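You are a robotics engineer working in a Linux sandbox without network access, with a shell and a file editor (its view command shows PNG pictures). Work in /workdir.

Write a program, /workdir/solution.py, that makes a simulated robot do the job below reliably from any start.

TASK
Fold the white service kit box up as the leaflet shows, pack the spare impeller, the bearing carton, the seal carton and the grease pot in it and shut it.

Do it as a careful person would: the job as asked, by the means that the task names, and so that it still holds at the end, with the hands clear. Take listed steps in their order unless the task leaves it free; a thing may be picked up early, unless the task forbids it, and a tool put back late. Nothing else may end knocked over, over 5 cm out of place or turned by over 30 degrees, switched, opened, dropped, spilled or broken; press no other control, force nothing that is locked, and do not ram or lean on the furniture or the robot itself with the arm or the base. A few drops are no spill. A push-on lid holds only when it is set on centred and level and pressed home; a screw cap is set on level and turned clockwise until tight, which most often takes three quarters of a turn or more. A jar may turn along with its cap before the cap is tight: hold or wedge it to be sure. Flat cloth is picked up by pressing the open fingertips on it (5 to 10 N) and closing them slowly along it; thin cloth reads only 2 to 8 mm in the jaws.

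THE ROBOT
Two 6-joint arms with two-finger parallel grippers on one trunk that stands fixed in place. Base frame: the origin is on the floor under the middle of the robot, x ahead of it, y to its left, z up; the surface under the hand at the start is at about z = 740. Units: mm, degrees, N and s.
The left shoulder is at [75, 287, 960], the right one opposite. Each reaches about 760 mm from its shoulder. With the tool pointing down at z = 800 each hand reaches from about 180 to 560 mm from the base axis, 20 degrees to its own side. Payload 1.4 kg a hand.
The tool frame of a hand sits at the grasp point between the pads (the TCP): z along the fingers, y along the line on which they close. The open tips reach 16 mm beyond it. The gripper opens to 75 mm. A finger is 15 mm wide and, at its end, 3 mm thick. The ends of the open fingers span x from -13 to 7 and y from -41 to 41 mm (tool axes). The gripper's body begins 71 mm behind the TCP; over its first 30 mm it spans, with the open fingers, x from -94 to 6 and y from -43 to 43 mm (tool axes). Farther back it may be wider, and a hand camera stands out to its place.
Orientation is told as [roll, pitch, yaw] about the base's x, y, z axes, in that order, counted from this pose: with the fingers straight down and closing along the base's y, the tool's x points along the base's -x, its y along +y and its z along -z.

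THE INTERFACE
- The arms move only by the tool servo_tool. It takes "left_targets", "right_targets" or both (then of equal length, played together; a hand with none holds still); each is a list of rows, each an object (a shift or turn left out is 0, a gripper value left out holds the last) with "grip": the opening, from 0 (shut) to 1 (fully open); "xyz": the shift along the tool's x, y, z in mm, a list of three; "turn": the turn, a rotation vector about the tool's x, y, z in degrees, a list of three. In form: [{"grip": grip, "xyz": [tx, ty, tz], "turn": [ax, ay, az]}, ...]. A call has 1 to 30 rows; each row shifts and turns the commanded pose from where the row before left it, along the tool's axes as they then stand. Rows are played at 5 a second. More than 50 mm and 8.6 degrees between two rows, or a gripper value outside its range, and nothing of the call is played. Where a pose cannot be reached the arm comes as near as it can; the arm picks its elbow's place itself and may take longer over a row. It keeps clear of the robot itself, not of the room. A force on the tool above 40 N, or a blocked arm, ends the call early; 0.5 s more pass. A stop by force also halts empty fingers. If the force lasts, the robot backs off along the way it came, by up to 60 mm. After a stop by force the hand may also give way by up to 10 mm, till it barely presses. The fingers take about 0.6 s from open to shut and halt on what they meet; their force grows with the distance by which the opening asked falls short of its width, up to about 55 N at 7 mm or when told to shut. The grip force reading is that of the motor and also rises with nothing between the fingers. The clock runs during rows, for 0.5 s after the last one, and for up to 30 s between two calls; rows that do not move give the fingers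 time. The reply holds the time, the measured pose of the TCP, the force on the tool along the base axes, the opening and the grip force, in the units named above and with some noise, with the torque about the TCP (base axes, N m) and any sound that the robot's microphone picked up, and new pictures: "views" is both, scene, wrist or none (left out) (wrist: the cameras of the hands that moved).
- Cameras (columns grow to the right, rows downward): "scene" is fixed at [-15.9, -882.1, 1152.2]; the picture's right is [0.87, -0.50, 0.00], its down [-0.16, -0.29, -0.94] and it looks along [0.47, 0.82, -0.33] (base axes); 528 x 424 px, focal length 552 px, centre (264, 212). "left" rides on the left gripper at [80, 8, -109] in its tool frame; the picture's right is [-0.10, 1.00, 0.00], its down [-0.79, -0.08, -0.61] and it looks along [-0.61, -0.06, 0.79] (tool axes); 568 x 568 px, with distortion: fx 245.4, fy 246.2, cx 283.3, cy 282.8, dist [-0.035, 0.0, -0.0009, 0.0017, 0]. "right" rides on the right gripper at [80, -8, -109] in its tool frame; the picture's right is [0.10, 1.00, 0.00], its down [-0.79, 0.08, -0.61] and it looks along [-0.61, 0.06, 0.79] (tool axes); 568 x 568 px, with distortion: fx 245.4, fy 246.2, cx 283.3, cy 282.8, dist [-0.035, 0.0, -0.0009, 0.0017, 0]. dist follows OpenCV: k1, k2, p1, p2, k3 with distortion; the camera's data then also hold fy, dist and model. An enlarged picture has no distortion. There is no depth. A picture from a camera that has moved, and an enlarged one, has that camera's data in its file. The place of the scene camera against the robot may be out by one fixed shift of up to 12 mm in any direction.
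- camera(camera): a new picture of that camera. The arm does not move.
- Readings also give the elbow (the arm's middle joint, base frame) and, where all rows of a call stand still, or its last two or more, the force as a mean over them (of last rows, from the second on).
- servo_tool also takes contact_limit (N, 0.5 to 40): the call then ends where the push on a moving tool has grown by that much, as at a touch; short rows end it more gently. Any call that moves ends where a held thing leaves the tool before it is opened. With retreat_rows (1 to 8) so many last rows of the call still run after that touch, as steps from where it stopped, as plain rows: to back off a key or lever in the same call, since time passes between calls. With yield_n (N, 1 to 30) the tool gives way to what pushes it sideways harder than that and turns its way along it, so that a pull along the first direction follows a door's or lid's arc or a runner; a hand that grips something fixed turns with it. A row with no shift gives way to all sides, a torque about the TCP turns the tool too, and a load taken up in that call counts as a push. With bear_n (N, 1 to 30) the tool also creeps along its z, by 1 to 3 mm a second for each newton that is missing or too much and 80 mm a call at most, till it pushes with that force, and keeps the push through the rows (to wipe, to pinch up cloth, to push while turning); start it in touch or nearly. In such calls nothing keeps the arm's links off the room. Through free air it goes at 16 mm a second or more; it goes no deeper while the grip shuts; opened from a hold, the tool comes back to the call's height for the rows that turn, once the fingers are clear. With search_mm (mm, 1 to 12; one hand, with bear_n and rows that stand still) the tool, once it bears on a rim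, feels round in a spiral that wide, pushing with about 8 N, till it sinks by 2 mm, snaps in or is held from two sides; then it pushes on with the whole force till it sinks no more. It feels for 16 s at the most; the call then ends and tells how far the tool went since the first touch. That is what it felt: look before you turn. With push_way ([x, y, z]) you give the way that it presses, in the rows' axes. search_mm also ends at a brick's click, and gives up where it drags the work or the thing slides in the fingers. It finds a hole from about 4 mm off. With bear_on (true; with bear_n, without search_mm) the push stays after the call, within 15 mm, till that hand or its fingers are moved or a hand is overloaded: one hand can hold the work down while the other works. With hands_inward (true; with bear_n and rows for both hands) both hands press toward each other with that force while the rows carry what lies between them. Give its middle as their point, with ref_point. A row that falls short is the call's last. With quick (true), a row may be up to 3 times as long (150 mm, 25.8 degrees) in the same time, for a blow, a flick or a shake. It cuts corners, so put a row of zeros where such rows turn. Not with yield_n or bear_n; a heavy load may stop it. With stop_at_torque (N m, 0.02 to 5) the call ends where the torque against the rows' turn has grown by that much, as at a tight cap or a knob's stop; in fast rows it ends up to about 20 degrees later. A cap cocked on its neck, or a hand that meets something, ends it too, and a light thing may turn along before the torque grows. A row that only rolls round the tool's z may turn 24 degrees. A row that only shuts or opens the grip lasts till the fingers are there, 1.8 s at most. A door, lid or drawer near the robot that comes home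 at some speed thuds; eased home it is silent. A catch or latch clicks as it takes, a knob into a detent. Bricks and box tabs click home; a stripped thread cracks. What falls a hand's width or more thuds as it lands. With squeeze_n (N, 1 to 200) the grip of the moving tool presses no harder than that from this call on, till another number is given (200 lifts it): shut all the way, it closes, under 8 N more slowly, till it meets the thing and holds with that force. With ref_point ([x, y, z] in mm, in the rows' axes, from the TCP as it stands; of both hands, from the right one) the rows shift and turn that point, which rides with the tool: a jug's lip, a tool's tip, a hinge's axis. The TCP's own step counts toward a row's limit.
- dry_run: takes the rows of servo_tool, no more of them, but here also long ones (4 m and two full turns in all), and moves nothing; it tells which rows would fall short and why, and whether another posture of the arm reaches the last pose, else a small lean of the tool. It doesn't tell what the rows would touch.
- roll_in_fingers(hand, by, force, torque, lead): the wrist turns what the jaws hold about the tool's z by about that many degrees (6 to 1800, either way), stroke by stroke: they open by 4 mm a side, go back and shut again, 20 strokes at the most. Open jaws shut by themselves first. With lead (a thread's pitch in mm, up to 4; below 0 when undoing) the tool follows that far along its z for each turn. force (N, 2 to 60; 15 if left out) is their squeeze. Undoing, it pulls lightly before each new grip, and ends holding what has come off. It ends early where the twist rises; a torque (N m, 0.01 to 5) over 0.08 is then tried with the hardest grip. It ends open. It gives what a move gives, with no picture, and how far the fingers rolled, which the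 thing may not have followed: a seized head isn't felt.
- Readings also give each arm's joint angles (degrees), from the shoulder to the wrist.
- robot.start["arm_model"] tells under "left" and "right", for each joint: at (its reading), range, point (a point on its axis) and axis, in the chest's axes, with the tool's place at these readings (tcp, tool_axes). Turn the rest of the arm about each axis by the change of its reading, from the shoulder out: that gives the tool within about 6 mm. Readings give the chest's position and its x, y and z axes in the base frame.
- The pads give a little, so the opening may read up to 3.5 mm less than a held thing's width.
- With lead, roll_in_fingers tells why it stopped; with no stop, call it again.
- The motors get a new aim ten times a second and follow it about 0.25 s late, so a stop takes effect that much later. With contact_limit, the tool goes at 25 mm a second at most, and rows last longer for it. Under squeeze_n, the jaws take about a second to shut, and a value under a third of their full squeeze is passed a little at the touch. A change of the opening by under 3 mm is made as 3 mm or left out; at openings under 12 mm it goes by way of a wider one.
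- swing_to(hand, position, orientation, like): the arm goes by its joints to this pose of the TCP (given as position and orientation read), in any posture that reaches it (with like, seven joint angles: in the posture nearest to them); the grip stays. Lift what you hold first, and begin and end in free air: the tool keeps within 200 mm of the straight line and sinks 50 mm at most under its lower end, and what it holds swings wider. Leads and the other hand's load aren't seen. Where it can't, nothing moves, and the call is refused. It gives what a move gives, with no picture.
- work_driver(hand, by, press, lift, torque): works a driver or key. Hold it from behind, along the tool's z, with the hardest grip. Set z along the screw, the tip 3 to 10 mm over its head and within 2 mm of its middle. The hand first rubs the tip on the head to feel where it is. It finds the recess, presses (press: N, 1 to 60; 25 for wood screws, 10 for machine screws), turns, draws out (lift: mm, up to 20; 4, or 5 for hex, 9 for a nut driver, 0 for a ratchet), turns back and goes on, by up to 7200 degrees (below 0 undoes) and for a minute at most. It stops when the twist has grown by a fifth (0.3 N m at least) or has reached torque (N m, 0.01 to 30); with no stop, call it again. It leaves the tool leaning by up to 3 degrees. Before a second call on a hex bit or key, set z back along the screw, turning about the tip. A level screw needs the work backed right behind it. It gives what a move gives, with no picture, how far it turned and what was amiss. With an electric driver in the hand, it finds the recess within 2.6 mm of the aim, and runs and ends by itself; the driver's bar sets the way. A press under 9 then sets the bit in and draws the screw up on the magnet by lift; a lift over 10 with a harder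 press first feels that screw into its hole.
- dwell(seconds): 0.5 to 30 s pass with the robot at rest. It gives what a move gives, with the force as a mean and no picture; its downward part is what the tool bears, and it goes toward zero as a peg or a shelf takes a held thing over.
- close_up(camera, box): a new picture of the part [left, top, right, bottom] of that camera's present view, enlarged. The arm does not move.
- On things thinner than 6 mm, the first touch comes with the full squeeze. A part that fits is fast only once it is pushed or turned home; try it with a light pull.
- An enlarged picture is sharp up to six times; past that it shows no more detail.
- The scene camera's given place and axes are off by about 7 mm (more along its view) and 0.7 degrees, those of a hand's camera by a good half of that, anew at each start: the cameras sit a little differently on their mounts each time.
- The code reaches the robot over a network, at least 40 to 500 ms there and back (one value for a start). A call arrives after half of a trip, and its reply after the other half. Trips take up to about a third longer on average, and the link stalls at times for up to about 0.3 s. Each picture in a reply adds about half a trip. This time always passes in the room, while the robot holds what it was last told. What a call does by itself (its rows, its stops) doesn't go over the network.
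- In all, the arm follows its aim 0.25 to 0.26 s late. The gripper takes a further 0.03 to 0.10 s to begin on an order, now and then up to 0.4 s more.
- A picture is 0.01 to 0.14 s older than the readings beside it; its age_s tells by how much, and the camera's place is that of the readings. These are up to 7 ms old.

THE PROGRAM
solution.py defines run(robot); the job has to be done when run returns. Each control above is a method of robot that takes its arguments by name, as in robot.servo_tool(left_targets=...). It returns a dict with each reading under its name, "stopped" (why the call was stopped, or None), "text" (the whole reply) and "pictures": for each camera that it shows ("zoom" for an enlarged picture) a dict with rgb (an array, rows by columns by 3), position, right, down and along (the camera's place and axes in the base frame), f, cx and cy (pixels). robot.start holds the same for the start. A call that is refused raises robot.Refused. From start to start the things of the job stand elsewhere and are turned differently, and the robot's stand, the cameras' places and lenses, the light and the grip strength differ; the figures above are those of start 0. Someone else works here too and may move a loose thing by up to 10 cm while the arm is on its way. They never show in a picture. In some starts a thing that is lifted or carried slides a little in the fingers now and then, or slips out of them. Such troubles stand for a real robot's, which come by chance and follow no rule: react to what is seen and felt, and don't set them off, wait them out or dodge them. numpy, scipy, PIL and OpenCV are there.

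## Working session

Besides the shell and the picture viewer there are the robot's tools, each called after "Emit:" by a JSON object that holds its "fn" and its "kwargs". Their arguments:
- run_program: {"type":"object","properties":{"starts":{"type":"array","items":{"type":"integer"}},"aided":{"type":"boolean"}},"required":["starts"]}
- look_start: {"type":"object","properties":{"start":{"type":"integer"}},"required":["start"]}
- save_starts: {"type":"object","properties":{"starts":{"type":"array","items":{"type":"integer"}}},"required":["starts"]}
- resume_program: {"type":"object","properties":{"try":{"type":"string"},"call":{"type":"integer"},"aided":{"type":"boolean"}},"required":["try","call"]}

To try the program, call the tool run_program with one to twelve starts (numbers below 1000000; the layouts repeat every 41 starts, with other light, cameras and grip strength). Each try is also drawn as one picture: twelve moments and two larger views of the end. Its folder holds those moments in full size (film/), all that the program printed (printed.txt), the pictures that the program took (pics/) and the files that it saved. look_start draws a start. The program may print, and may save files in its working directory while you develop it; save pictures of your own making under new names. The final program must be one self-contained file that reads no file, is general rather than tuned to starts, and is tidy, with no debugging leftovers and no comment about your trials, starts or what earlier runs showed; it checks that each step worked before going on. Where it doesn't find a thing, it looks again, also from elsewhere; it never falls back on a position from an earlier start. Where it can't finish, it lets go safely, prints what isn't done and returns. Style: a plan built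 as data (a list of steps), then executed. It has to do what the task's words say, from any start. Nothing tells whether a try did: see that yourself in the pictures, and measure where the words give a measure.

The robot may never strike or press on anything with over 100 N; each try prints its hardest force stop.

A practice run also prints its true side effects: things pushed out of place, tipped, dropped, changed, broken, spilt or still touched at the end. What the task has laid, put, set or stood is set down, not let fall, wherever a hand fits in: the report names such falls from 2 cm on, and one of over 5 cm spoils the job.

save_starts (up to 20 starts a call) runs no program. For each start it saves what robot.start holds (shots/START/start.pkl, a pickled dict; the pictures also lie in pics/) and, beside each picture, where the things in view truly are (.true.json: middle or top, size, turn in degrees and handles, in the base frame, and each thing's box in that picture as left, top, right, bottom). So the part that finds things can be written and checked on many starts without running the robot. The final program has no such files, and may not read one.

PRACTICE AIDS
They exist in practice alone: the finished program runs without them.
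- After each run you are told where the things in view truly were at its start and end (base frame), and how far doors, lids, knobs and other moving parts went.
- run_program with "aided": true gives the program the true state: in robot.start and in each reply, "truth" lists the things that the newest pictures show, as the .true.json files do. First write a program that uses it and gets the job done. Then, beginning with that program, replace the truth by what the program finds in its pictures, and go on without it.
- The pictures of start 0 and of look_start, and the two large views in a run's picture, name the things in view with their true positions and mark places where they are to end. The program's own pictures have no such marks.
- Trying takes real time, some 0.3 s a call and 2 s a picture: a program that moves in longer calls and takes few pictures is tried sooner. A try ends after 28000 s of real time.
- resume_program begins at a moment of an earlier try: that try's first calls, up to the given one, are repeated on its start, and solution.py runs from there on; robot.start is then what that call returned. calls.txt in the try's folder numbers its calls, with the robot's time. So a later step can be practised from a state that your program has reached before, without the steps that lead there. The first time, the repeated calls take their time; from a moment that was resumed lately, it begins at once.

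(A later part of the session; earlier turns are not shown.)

```bash
cd /workdir; cat dev/build.py; cat dev/dv.py; cat solution.py
```

```text
import glob,sys
def source(): return ''.join(open(f).read() for f in sorted(glob.glob('/workdir/src/p*.py')))
if __name__=='__main__':
    open('/workdir/dev/core.py','w').write(source())
"""development helpers: counting robot, checkpoints, truth printing, overlays"""
import sys,pickle,os,time,traceback; sys.path.insert(0,'/workdir/dev')
from core import *
import core
np.set_printoptions(precision=1,suppress=True,linewidth=170)
SH={'':'box','right side':'RS','left side':'LS','right front ear':'RFE','left front ear':'LFE','right back ear':'RBE','left back ear':'LBE','front wall':'FW','wall top':'WT','inner wall':'IW','back wall':'BW','lid':'LID','lid flap':'FL','right lid wing':'RW','left lid wing':'LW'}
PN={'RS':'right side','LS':'left side','RFE':'right front ear','LFE':'left front ear','RBE':'right back ear','LBE':'left back ear','FW':'front wall','WT':'wall top','IW':'inner wall','BW':'back wall','LID':'lid','FL':'flap','RW':'right wing','LW':'left wing'}
AB={v:k for k,v in PN.items()}
def angles(r):
    o={}
    for t in r.get('truth',[]):
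        n=t['name'][22:]
        if t['name'].startswith('white') and n in SH: o[SH[n]]=t['now'] if 'now' in t else (*t['centre'],t['yaw'],t['tilt'])
    return o
def things(r): return {i.name:(*t['centre'],t['yaw'],t['tilt']) for t in r.get('truth',[]) for i in KIT if t['name'].endswith(i.name) and not t['name'].startswith('goal') and 'centre' in t}
def log(*a): open('log.txt','a').write(' '.join(map(str,a)).replace('np.float64','')+'\n')
f0=lambda v:','.join(f'{c:.0f}' for c in v).replace('-0,','0,')
class Count:
    def __init__(s,robot,n=0): s._r=robot; s.n=n; s.start=robot.start; s.Refused=robot.Refused; s.last=robot.start; s.true=angles(robot.start); s.things=things(robot.start)
    def __getattr__(s,k):
        f=getattr(s._r,k)
        def g(**kw):
            s.n+=1; r=f(**kw); s.last=r
            s.true.update(angles(r)); s.things.update(things(r))
            if r.get('stopped') or (k=='servo_tool' and 'short' in r['text']): log('ODD',s.n,r.get('stopped'),[l for l in r['text'].split('\n') if 'short' in l])
            snd=re.findall('heard:.*',r.get('text',''))
            if snd: log('SOUND',s.n,snd)
            return r
        return g
def small(v):
    v=copy(v); v.rgb=None if v.rgb is None else v.rgb.astype(np.uint8); v.masks={}; v.__dict__.pop('red',None); v.__dict__.pop('bright',None); return v
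def big(v): v.rgb=v.rgb.astype(np.float32); return v
def save(rig,name):
    d={k:v for k,v in rig.__dict__.items() if k!='robot'}; d['reply']={k:v for k,v in rig.reply.items() if k!='pictures'}
    d['first']={k:small(v) for k,v in rig.first.items()}
    for v in d['first'].values(): v.rgb=v.arms=None
    os.makedirs('ck',exist_ok=True); pickle.dump((rig.robot.n,d,rig.robot.true),open(f'ck/{rig.robot.n}.pkl','wb'))
def load(robot,run,call):
    import glob
    n,d,true=pickle.load(open(glob.glob(f'/workdir/runs/{run}*/ck/{call}.pkl')[0],'rb')); rig=Rig.__new__(Rig); rig.__dict__={"caution":{"other arm":0,"body":0},"attempt":0,**d}; rig.robot=Count(robot,n); rig.robot.true={**true,**rig.robot.true}
    return rig
def snap(rig,c=(0,0,30),half=60):
    u=rig.first['scene'].project(rig.box.point(c)); x0=np.clip(u[0]-half*1.245,0,528-2.49*half); y0=np.clip(u[1]-half,0,424-2*half)
    rig.robot.close_up(camera='scene',box=[int(x0),int(y0),int(x0+2.49*half),int(y0+2*half)])
def overlay(view,name):
    im=cv2.resize(np.clip(view.rgb[...,::-1],0,255).astype(np.uint8),None,fx=1.25,fy=1.25)
    if hasattr(view,'marks'):
        for u,g in zip(view.project(view.marks[0]),view.marks[1]): cv2.circle(im,tuple(int(c*1.25+.6) for c in u),1,(0,200,0) if g else (0,0,255),-1)
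    if name: os.makedirs('fit',exist_ok=True); cv2.imwrite(f'fit/{name}.jpg',im)
    return im
RIG=[None]; SEEN=[]; LAST={}; CHEAT=[False]
def install():
  _see=Belief.see_box
  def see(self,view,unsure=()):
    b=deepcopy(self); r=_see(self,view,unsure); SEEN[:]=SEEN[-3:]+[(b,view,r)]
    if not unsure and RIG[0]: overlay(view,f'{RIG[0].robot.n:04d}_{view.source[0]}_{int(100*(r or 0))}')
    return r
  Belief.see_box=see
  _play=Rig.play
  def play(self,poses,rows_per_call,*pa,**o):
    try: _play(self,poses,rows_per_call,*pa,**o)
    finally:
        B=self.box; s=f'{self.robot.n} {sys._getframe(3 if sys._getframe(2).f_code.co_name=="go" else 2).f_code.co_name[:9]}'
        for h in poses:
            a=self.aim[h]; p,R=self.pose(h)
            s+=f' {h[0]}@{f0(B.local(self.where(h)))} e{f0(B.axes.T@(self.where(h)-a.p))} r{f0(B.axes.T@rotvec(R@a.axes.T))} F{f0(B.axes.T@self.felt(h))} w{self.opening(h):.0f}/{self.reply[h+"_finger_force"]:.0f}'
        for k,v in angles(self.robot.last).items():
            if k=='box':
                if k not in LAST or max(abs(np.subtract(v,LAST[k])))>1.5: s+=f' box{f0(v)}'; LAST[k]=v
            elif abs(v-LAST.get(k,0))>1.2: s+=f' {k}={v:.0f}'; LAST[k]=v
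        for k,v in things(self.robot.last).items():
            if k in LAST and max(abs(np.subtract(v,LAST[k])))>3: s+=f' {k[:3]}{f0(v)}'
            LAST[k]=v
        log(s)
  Rig.play=play
  def look(self,hand):
    SEEN.clear()
    try: _look(self,hand)
    finally:
      if (SEEN[0][2] or 1)<.5:
        log('LOOK',self.robot.n,*[f'{s or 0:.2f}' for _,_,s in SEEN]); os.makedirs('obs',exist_ok=True)
        for k,(b,v,s) in enumerate(SEEN): pickle.dump((b,[small(v)],b.box,[],dict(self.robot.true)),open(f'obs/look{k}_{self.robot.n:04d}.pkl','wb'))
  _look=Rig.look; Rig.look=look
  _cp=Rig.choose_pair; _ch=Rig.choose
  def rnd(r): return re.sub(r'(\d\.\d)\d+',r'\1',str(r))
  def cp(self,*a): r=_cp(self,*a); self.rehearsing or log('  pair',rnd(r)); return r
  def ch(self,*a): r=_ch(self,*a); self.rehearsing or log('  choose',rnd(r)); return r
  Rig.choose_pair=cp; Rig.choose=ch
  _fb=core.fit_box
  def fb(belief,views,before,unsure):
    rig=RIG[0]; os.makedirs('obs',exist_ok=True); pickle.dump((belief,[small(v) for v in views],before,unsure,dict(rig.robot.true)),open(f'obs/{rig.robot.n:04d}.pkl','wb'))
    r=_fb(belief,views,before,unsure); rig.share=r[0]; return r
  core.fit_box=fb
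  _in=core.inspect
  def ins(rig,likely):
    try: _in(rig,likely)
    finally:
        B=rig.box; T=rig.robot.true; o=[]; bad=False
        for k,v in sorted(T.items()):
            if k=='box': o.append('@'+f0((v[0],v[1],v[3]))+' d'+f0(change_to(Box((v[0],v[1],v[3]),B.angles),B.place))+(f' tilt{v[4]}' if v[4] else '')); continue
            b=B.angle(PN[k])
            if PN[k] in likely or abs(b-v)>4: o.append(f'{k}={v:.0f}'+(f'/{b:.0f}' if abs(b-v)>2 else ''))
            if CHEAT[0] and abs(b-v)>5: rig.belief.expect(PN[k],v,1)
        if 'box' not in T or not rig.robot.last.get('truth'): o=['@'+f0(B.place)]+[f'{AB[k]}~{B.angle(k):.0f}' for k in likely]
        log('SEEN',rig.robot.n,f't{rig.reply["time"]:.0f} s{getattr(rig,"share",0):.2f}',*o)
    save(rig,'')
  core.inspect=ins
  _pf=core.perform
  def pf(rig,step): log('STEP',rig.robot.n,step.name); return _pf(rig,step)
  core.perform=pf
  _si=core.sight_item
  def si(rig,hand,item):
    r=_si(rig,hand,item); t=rig.robot.things.get(item.name)
    log('ITEM',rig.robot.n,item.name[:4],hand[0],'none' if r is None else f'off{r:.0f}',item.place is not None and '@'+f0(item.place),t and item.place is not None and f'd{f0(item.place[:2]-t[:2])} y{(item.yaw-t[3]+45)%90-45:.0f} tilt{t[4]}'); return r
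  core.sight_item=si
  _fi=core.fit_item
  def fi(view,item):
    os.makedirs('obs',exist_ok=True); pickle.dump((small(view),item,RIG[0].robot.things.get(item.name)),open(f'obs/item{RIG[0].robot.n:04d}.pkl','wb')); return _fi(view,item)
  core.fit_item=fi
  core.print=lambda *a: log('SAYS',RIG[0].robot.n,*a)
def begin(robot):
    install(); rig=RIG[0]=Rig(Count(robot)); survey(rig); T=rig.robot.things; b=rig.robot.true.get('box')
    log('SURVEY',rig.robot.n,f't{rig.reply["time"]:.0f}',int(rig.bench.edge),f0(rig.bench.leaflet),b and 'd'+f0(change_to(Box((b[0],b[1],b[3]),rig.box.angles),rig.box.place)),*[i.name[:3]+('-' if i.place is None else f0(i.place[:2]-T[i.name][:2]) if i.name in T else '?') for i in rig.items])
    save(rig,''); return rig
def resume(robot,run,call):
    install(); rig=RIG[0]=load(robot,run,call); return rig
def carry_on(rig,first=0,last=99):
    plan=core.make_plan(rig)
    try:
        for k,st in enumerate(plan):
            if first<=k<=last and not core.perform(rig,st): log('FAILED',k,st.name); return False
    except Exception: log('CRASH',traceback.format_exc()); return False
    log('END',rig.robot.n,rig.reply['time']); return True
def filming(rig,fn,where,half=40):
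    old=Rig.play
    def p(self,poses,*a,**k):
        old(self,poses,*a,**k)
        if fn in (sys._getframe(3).f_code.co_name,sys._getframe(2).f_code.co_name): snap(self,where(self),half)
    Rig.play=p
import sys; sys.path.insert(0,'/workdir/dev')
from dv import *
def run(robot):
    carry_on(begin(robot))
```

```bash
cd /workdir; cat src/p1_geometry.py
```

```text
import re
from contextlib import suppress
from copy import copy, deepcopy
from dataclasses import dataclass, field, replace
from functools import cached_property, partial
from itertools import islice, product

import cv2
import numpy as np
from scipy.ndimage import gaussian_filter, map_coordinates
from scipy.optimize import least_squares
from scipy.spatial.distance import cdist
from scipy.spatial.transform import Rotation

# --------------------------------------------------------------------------- geometry

X, Y, Z = np.eye(3)
HANDS = ("left", "right")
TABLE = 740.0
DOWN = np.diag([-1.0, 1.0, -1.0])       # tool axes at orientation [0, 0, 0]


class Trouble(Exception):
    """A step did not go as planned."""


class OutOfReach(Trouble):
    """The arms can't do a step where the things lie."""


class Rehearsed(Exception):
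    """A step that was only thought through has come to its first move; tells the least margin of the way chosen."""


def wrapped(a):
    return (a + 180) % 360 - 180


def sind(a):
    return np.sin(np.radians(a))


def cosd(a):
    return np.cos(np.radians(a))


def atand(y, x):
    return np.degrees(np.arctan2(y, x))


def norm(v):
    return np.linalg.norm(v, axis=-1)


def unit(v):
    v = np.asarray(v, float)
    return v / (norm(v)[..., None] + 1e-12)


def cross(a, b):
    a, b = np.asarray(a, float), np.asarray(b, float)
    return a[..., [1, 2, 0]] * b[..., [2, 0, 1]] - a[..., [2, 0, 1]] * b[..., [1, 2, 0]]


def grid(xs, ys, zs):
    """All combinations of these coordinates, as an array with a last axis of three."""
    return np.stack(np.meshgrid(xs, ys, zs, indexing="ij"), -1).squeeze().astype(float)


def apply(matrices, vectors):
    return (matrices @ np.asarray(vectors)[..., None])[..., 0]


def parts(v):
    """The components along an array's last axis."""
    return np.moveaxis(v, -1, 0)


def turn(axis, degrees):
    """Rotation matrices about a unit axis."""
    x, y, z = axis
    c, s = cosd(degrees)[..., None, None], sind(degrees)[..., None, None]
    return c * np.eye(3) + s * np.array([[0, -z, y], [z, 0, -x], [-y, x, 0]]) + (1 - c) * np.outer(axis, axis)


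def spin(vector):
    """Rotation matrix of a rotation vector in degrees."""
    return turn(unit(vector), norm(vector))


def rotvec(matrix):
    return Rotation.from_matrix(matrix).as_rotvec(degrees=True)


def tool_axes(along, toward):
    """Tool axes with z along `along` and x as near to `toward` as can be."""
    z = unit(along)
    x = unit(toward - z * (z @ toward))
    return np.c_[x, cross(z, x), z]


def segment_gaps(a, b):
    """Distances between the segments of a and those of b (each ... x 2 x 3)."""
    da, db, r = a[..., 1, :] - a[..., 0, :], b[..., 1, :] - b[..., 0, :], a[..., 0, :] - b[..., 0, :]
    aa, bb, ab = (da * da).sum(-1) + 1e-9, (db * db).sum(-1) + 1e-9, (da * db).sum(-1)
    ar, br = (da * r).sum(-1), (db * r).sum(-1)
    s = np.clip((ab * br - ar * bb) / (aa * bb - ab * ab + 1e-6), 0, 1)
    t = np.clip((ab * s + br) / bb, 0, 1)
    s = np.clip((ab * t - ar) / aa, 0, 1)
    return norm(r + da * s[..., None] - db * t[..., None])


# --------------------------------------------------------------------------- the arms

LIMITS = np.array([[-148, 173], [-88, 118], [26, 175], [-88, 88], [2, 178], [-118, 118.0]])
WRIST_TO_TCP = np.array([44, 0, 166.3])
UPPER_ARM, FOREARM, FOREARM_BEND = 264.0, np.hypot(245, 60), atand(60, 245)
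STIFFNESS = np.radians([80, 80, 80, 10, 10, 10.0])          # N m a degree
MOST_TORQUE = np.array([12, 12, 12, 3.3, 3.3, 3.3])         # N m, before an arm counts as blocked
MOST_LAG = 108.0                                            # mm, likewise
FLEX = np.array([0.08, 0.06, 0.06, 0.55, 0.55, 0.55])       # degrees a N m, beyond the motors
BACKLASH = np.array([0.19, 0.07, 0.0, 0.02, 0.09, 0.05])    # degrees
RESTING_BIAS = np.array([0, 0.05, 0.4, -0.1, 0.1, 0])       # degrees
PLATFORM = 172.0                                            # the x up to which the robot's platform overhangs the table
FULL_OPENING = 75.0
TIP = 16.0                                                  # the fingertips' z in the tool frame


def side_of(hand):
    return 1 if hand == "right" else -1


def shoulder(hand):
    return np.array([60, -300.0 * side_of(hand), 960])


def chain(hand, q):
    """TCP, tool axes, joint axes and points on them, for sets of six joint angles."""
    s, (q1, q2, q3, q4, q5, q6) = side_of(hand), parts(q)
    r1 = turn(Z, s * q1)
    p2 = shoulder(hand) + r1 @ [20, 0, 0]
    p3 = p2 + r1 @ turn(Y, q2) @ [0, 0, UPPER_ARM]
    p4 = p3 + r1 @ turn(Y, q2 + q3 - 90) @ [245, 0, 60]
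    r4 = r1 @ turn(Y, q2 + q3 + q4 - 180)
    wrist = p4 - r4 @ [0, 0, 74]
    r5 = r4 @ turn(X, -s * (q5 - 90))
    axes = r5 @ turn(Z, -s * q6) @ DOWN
    joints = np.stack([s * r1 @ Z, r1 @ Y, r1 @ Y, r1 @ Y, -s * r4 @ X, -s * r5 @ Z], -2)
    return wrist + axes @ WRIST_TO_TCP, axes, joints, np.stack([shoulder(hand) + 0 * p2, p2, p3, p4, wrist, wrist], -2)


def joints_for(hand, p, axes):
    """Joint angles for tool poses; beyond the arm's length the elbow comes out straight."""
    s, (x, y, z) = side_of(hand), parts(p - axes @ WRIST_TO_TCP - shoulder(hand))
    heading = atand(y, x)
    m = turn(Z, -heading) @ axes @ DOWN
    pitch = atand(m[..., 0, 2], m[..., 2, 2])
    r, z = np.hypot(x, y) - 20 + 74 * sind(pitch), z + 74 * cosd(pitch)
    c = (r * r + z * z - UPPER_ARM ** 2 - FOREARM ** 2) / (2 * UPPER_ARM * FOREARM)
    bend = np.degrees(np.arccos(np.clip(c, -1, 1)))
    q2 = atand(r, z) - atand(FOREARM * sind(bend), UPPER_ARM + FOREARM * cosd(bend))
    q3 = bend + FOREARM_BEND
    roll = np.degrees(np.arcsin(np.clip(m[..., 1, 2], -1, 1)))
    return np.stack([s * heading, q2, q3, pitch - q2 - q3 + 180, 90 + s * roll, -s * atand(m[..., 1, 0], m[..., 1, 1])], -1)


def joint_room(q):
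    return np.minimum(q - LIMITS[:, 0], LIMITS[:, 1] - q).min(-1)


def weight_torque(links):
    """The torque of the arm's own weight at each joint, N m."""
    _, axes, joints, at = links
    centres = np.array([(at[1] + at[2]) / 2, (at[2] + at[3]) / 2, (at[3] + at[4]) / 2,
                        at[4] + axes @ [0, 0, 20], at[4] + axes @ [8, 0, 85]])
    borne = np.triu(np.ones((6, 5)), -1) * [1.5, 1.0, 0.45, 0.4, 0.7] * 9.8e-3
    levers = borne @ centres - borne.sum(1)[:, None] * at
    return (cross(levers, -Z) * joints).sum(1)


def friction(links):
    """How far each joint trails its command in motion, in degrees."""
    reach = norm((links[3][..., 4, :] - links[3][..., 0, :])[..., :2])
    return np.array([0.3, 0.3, 1.0, 1.0, 1.05, 1.1]) + reach[..., None] * np.eye(6)[1] / 330


FINGER = [((3, 2, 14), (0, 7, -45), 4), ((-3, 2, 14), (-36, 4, -17), 3), ((-36, 4, -17), (-88, 6, -42), 6), ((-8, 4, -5), (-25, 9, -45), 7)]
PALM = [((-5, -42, -68), (-5, 42, -68), 12), ((-45, -42, -68), (-45, 42, -68), 12), ((-84, -42, -62), (-84, 42, -62), 10),
        ((-46, 0, -110), (-43, 0, -180), 30), ((0, 0, -105), (86, 0, -118), 8), ((86, -8, -116), (86, 8, -116), 14)]
JAW = np.repeat([-1, 1, 0], [len(FINGER), len(FINGER), len(PALM)])      # the side to which each part of the hand opens
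HAND_SEGMENTS = np.array([part[:2] for part in FINGER * 2 + PALM], float) * np.where(JAW[:, None, None] < 0, [1, -1, 1], 1)
RADII = np.array([part[2] for part in FINGER * 2 + PALM] + [31, 48, 50, 42.0])
BEAD_SHARES = np.linspace(0, 1, 5)
BEAD_RADII, ON_FINGER = RADII.repeat(len(BEAD_SHARES)), (np.arange(len(RADII)) < 2 * len(FINGER)).repeat(len(BEAD_SHARES))


def arm_capsules(hand, q, opening):
    """The arm as segments, to be taken with RADII: fingers, palm, wrist motors, forearm and upper arm."""
    p, axes, joints, at = chain(hand, q)
    local = HAND_SEGMENTS + np.multiply.outer(np.multiply.outer(opening / 2, JAW), [Y, Y])
    segments = local @ axes.swapaxes(-1, -2)[..., None, :, :] + p[..., None, None, :]
    _, upper, elbow, knuckle, wrist, _ = np.moveaxis(at, -2, 0)
    motor, up = wrist - 68 * side_of(hand) * joints[..., 4, :], unit(knuckle - wrist)
    above = unit(60 * (knuckle - elbow) + 245 * cross(knuckle - elbow, joints[..., 1, :]))
    links = np.stack([motor - 10 * up, motor + 27 * up, knuckle, knuckle, knuckle + 7 * above, elbow + 64 * above, elbow, upper], -2)
    return np.concatenate([segments, links.reshape(*links.shape[:-2], 4, 2, 3)], -3)


def body_room(segments):
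    """Clearance from the robot's own platform and trunk."""
    x, y, z = parts(segments[..., :-2, :, :])
    platform = np.hypot(np.maximum(x - PLATFORM, 0), np.maximum(z - 868, 0))
    shoulders = np.hypot(x - 70, abs(y) - 300) - 62
    return (np.min([platform, shoulders, x - 105], 0) - RADII[:-2, None]).min((-1, -2))


def arm_gaps(a, b, first=0):
    """Clearances between two arms, from their capsule `first` on."""
    gaps = segment_gaps(a[..., first:, None, :, :], b[..., None, first:, :, :]) - RADII[first:, None] - RADII[first:]
    return gaps.min((-1, -2))


def arm_room(a, b):
    """The least clearance between any pose of one arm and any of the other."""
    (a, radii_a), (b, radii_b) = ((s.reshape(-1, 2, 3), np.resize(RADII, s.size // 6)) for s in (a, b))
    apart = cdist(a.mean(1), b.mean(1)) - radii_a[:, None] - radii_b
    i, k = np.nonzero(apart - norm(a[:, 1] - a[:, 0])[:, None] / 2 - norm(b[:, 1] - b[:, 0]) / 2 <= apart.min() + 1e-6)
    return (segment_gaps(a[i], b[k]) - radii_a[i] - radii_b[k]).min()


def beads(segments):
    """Capsules as rows of balls, to be taken with BEAD_RADII."""
    points = segments[..., :1, :] + np.diff(segments, axis=-2) * BEAD_SHARES[:, None]
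    return points.reshape(*segments.shape[:-3], -1, 3)


# --------------------------------------------------------------------------- the bench and the kit

LEAFLET_WIDTH, LEAFLET_HEIGHT, LEAFLET_DEPTH, LEAFLET_LEAN = 430.0, 290.0, 170.0, 24.0


@dataclass
class Bench:
    """The x of the table's near edge, the place (x, y, yaw) of the leaflet's foot and bare spots aside."""
    edge: float
    leaflet: np.ndarray
    spots: np.ndarray = None

    def leaflet_room(self, points):
        """Distance from the leaflet, which leans back on its stand."""
        x, y, z = parts((points - [*self.leaflet[:2], TABLE]) @ turn(Z, self.leaflet[2]))
        return np.max([z * sind(LEAFLET_LEAN) - x * cosd(LEAFLET_LEAN), x - LEAFLET_DEPTH,
                       abs(y) - LEAFLET_WIDTH / 2, z - LEAFLET_HEIGHT], 0)


@dataclass(eq=False)
class Item:
    """A thing to pack. Its coloured part reaches from `foot` up to its top."""
    name: str
    colour: str
    width: float
    height: float
    square: bool
    foot: float = 0.0
    place: np.ndarray = None    # the middle of its underside
    yaw: float = 0.0
    inside: np.ndarray = None   # its place in the box's frame, while it lies in the tray
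    missed: tuple = ()          # places at which it was sought in vain

    def settle(self, place, box):
        in_tray = box.angle("front wall") > 80 and (abs(box.local(place)[:2]) < PANEL["base"].outline.max(0)).all()
        self.place, self.inside = place, box.local(place) if in_tray else None

    def lose(self):
        self.missed += () if self.place is None else (self.place,)
        self.place = self.inside = None

    def top(self, share):
        """Points on its top, at this share of the way from the middle to the rim."""
        return self.place + (self.corners()[1::2] - self.place) * [share, share, 1]

    def corners(self):
        """Points that span its coloured part."""
        count, radius = (4, self.width / 2 ** 0.5) if self.square else (24, self.width / 2)
        angles = self.yaw + 45 + np.arange(count) * 360 / count
        return self.place + np.array([(radius * cosd(a), radius * sind(a), z) for a in angles for z in (self.foot, self.height)])

    def distances(self, points):
        x, y, z = parts((points - self.place) @ turn(Z, self.yaw))
        aside = np.maximum(abs(x), abs(y)) if self.square else np.hypot(x, y)
        return np.maximum(aside - self.width / 2, z - self.height)


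KIT = [Item("impeller", "black", 54, 18, False), Item("bearing carton", "green", 50, 17, True),
       Item("seal carton", "orange", 42, 19, True), Item("grease pot", "red", 45, 18, False, foot=13)]


# --------------------------------------------------------------------------- the box

CARD = 3.0


@dataclass
class Panel:
    """A panel of the flat blank: u to the box's right, v toward the lid, from the base's middle."""
    name: str
    parent: str
    outline: list           # the first two points lie on the crease
    creases: tuple = (0,)   # the outline's sides that are creases; the others are cut

    def __post_init__(self):
        self.outline = np.array(self.outline, float)
        flat = np.c_[self.outline, np.full(len(self.outline), CARD / 2)]
        self.hinge = (flat[0] + flat[1]) / 2
        along, inward = unit(flat[1] - flat[0]), flat.mean(0) - self.hinge
        self.out = unit(inward - along * (inward @ along))
        self.axis = cross(self.out, Z)
        sides = np.roll(flat, -1, 0) - flat
        self.normals = unit(cross(sides, Z)) * np.sign(cross(sides[0], inward)[2])
        self.corners = flat
        self.width = ((flat - self.hinge) @ self.out).max()


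def both_ways(half):
    """A whole outline from its right half, which begins on the crease."""
    return [(-half[0][0], half[0][1])] + half + [(-u, v) for u, v in half[:0:-1]]


def make_panels():
    panels = [
        Panel("base", None, both_ways([(96.5, -86.6), (96.5, 86.5)]), (0, 1, 2, 3)),
        Panel("front wall", "base", both_ways([(96.5, -86.6), (96.5, -137.7)]), (0, 2)),
        Panel("wall top", "front wall", both_ways([(94.5, -137.7), (94, -144.5)]), (0, 2)),
        Panel("inner wall", "wall top", both_ways([(94, -144.5), (90.8, -192.8)])),
        Panel("back wall", "base", both_ways([(96.5, 86.5), (96.5, 137.5)]), (0, 2)),
        Panel("lid", "back wall", both_ways([(92, 137.5), (92, 300.4)]), (0, 1, 2, 3)),
        Panel("flap", "lid", both_ways([(86.7, 300.4), (75.1, 343)]))]
    wing = [(92, 294), (92, 143), (99.7, 145.5), (108.1, 151.1), (116.9, 160.4), (125.1, 173.4),
            (134.2, 190.6), (134.1, 277.7)]
    ear = [(145.4, 83), (98.7, 83), (98.7, 142.2), (135.7, 142.2), (145.4, 122)]
    for name, s in (("right", 1), ("left", -1)):
        panels += [
            Panel(name + " side", "base", np.array([(96.5, -83), (96.5, 83), (147.4, 83), (147.4, -83)]) * [s, 1], (0, 1, 3)),
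            Panel(name + " front ear", name + " side", np.array(ear) * [s, -1]),
            Panel(name + " back ear", name + " side", np.array(ear) * [s, 1]),
            Panel(name + " wing", "lid", np.array(wing) * [s, 1])]
    return panels


PANELS = make_panels()
INDEX = {panel.name: i for i, panel in enumerate(PANELS)}
PANEL = {panel.name: panel for panel in PANELS}
RIM_NORMALS = np.array([np.resize(panel.normals, (8, 3)).T for panel in PANELS])
RIM_LEVELS = np.array([np.resize((panel.corners * panel.normals).sum(1), 8) for panel in PANELS])


class Box:
    """The box with its place on the table (x, y, yaw), its creases' angles and the panel on which it lies."""

    def __init__(self, place, angles, lying="base"):
        self.place, self.angles = np.array(place, float), np.array(angles, float)
        self.axes, self.variants = turn(Z, place[2]), {}
        self.origin = np.array([place[0], place[1], TABLE])
        turns, shifts = [self.axes], [self.origin]
        for panel, angle in zip(PANELS[1:], self.angles[1:]):
            i, fold = INDEX[panel.parent], turn(panel.axis, angle)
            turns.append(turns[i] @ fold)
            shifts.append(shifts[i] + turns[i] @ (panel.hinge - fold @ panel.hinge))
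        level = self.axes @ turns[INDEX[lying]].T
        self.turns, self.shifts = level @ turns, self.origin + (shifts - shifts[INDEX[lying]]) @ level.T

    def angle(self, name):
        return self.angles[INDEX[name]]

    def folded(self, angles):
        """The box with other angles at these creases; "place" and "lying" may be given too."""
        key = tuple(angles.items())
        if key not in self.variants:
            changed = [angles.get(panel.name, angle) for panel, angle in zip(PANELS, self.angles)]
            self.variants[key] = Box(angles.get("place", self.place), changed, angles.get("lying", "base"))
        return self.variants[key]

    def point(self, uvz, panel="base"):
        i = INDEX[panel]
        return np.asarray(uvz, float) @ self.turns[i].T + self.shifts[i]

    def way(self, uvz, panel="base"):
        return self.turns[INDEX[panel]] @ np.asarray(uvz, float)

    def corners(self, names=INDEX):
        return np.concatenate([self.point(PANEL[name].corners, name) for name in names])

    def local(self, point):
        return (point - self.origin) @ self.axes

    def beyond_rims(self, local):
        """How far points given in each panel's own frame lie outside its outline."""
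        return (local @ RIM_NORMALS - RIM_LEVELS[:, None]).max(2)

    def hits(self, eye, points):
        """For each panel and each ray from the eye, where they meet: 1 is at the point, inf is never."""
        start, ray = (eye - self.shifts)[:, None] @ self.turns, (points - eye) @ self.turns
        t = (CARD / 2 - start[..., 2]) / np.where(abs(ray[..., 2]) < 1e-6, 1e-6, ray[..., 2])
        return np.where((self.beyond_rims(start + ray * t[..., None]) <= 0) & (t > 0), t, np.inf)

    def distances(self, points):
        """Distance of each point from each panel."""
        local = (points - self.shifts[:, None]) @ self.turns
        return np.hypot(np.maximum(self.beyond_rims(local), 0), local[..., 2] - CARD / 2) - CARD / 2

    def clearances(self, points, radii, ignored):
        """How far balls keep from the panels, but for those that each one may ignore; far ones count as 25 mm off."""
        corners, radii = self.corners(), np.broadcast_to(radii, points.shape[:-1])
        near = np.maximum(corners.min(0) - points, points - corners.max(0)).max(-1) < radii + 25
        gaps = np.full(near.shape, 25.0)
        gaps[near] = np.where(np.broadcast_to(ignored, (*near.shape, len(PANELS)))[near].T, 25, self.distances(points[near]) - radii[near]).min(0)
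        return np.minimum(gaps, 25)
```

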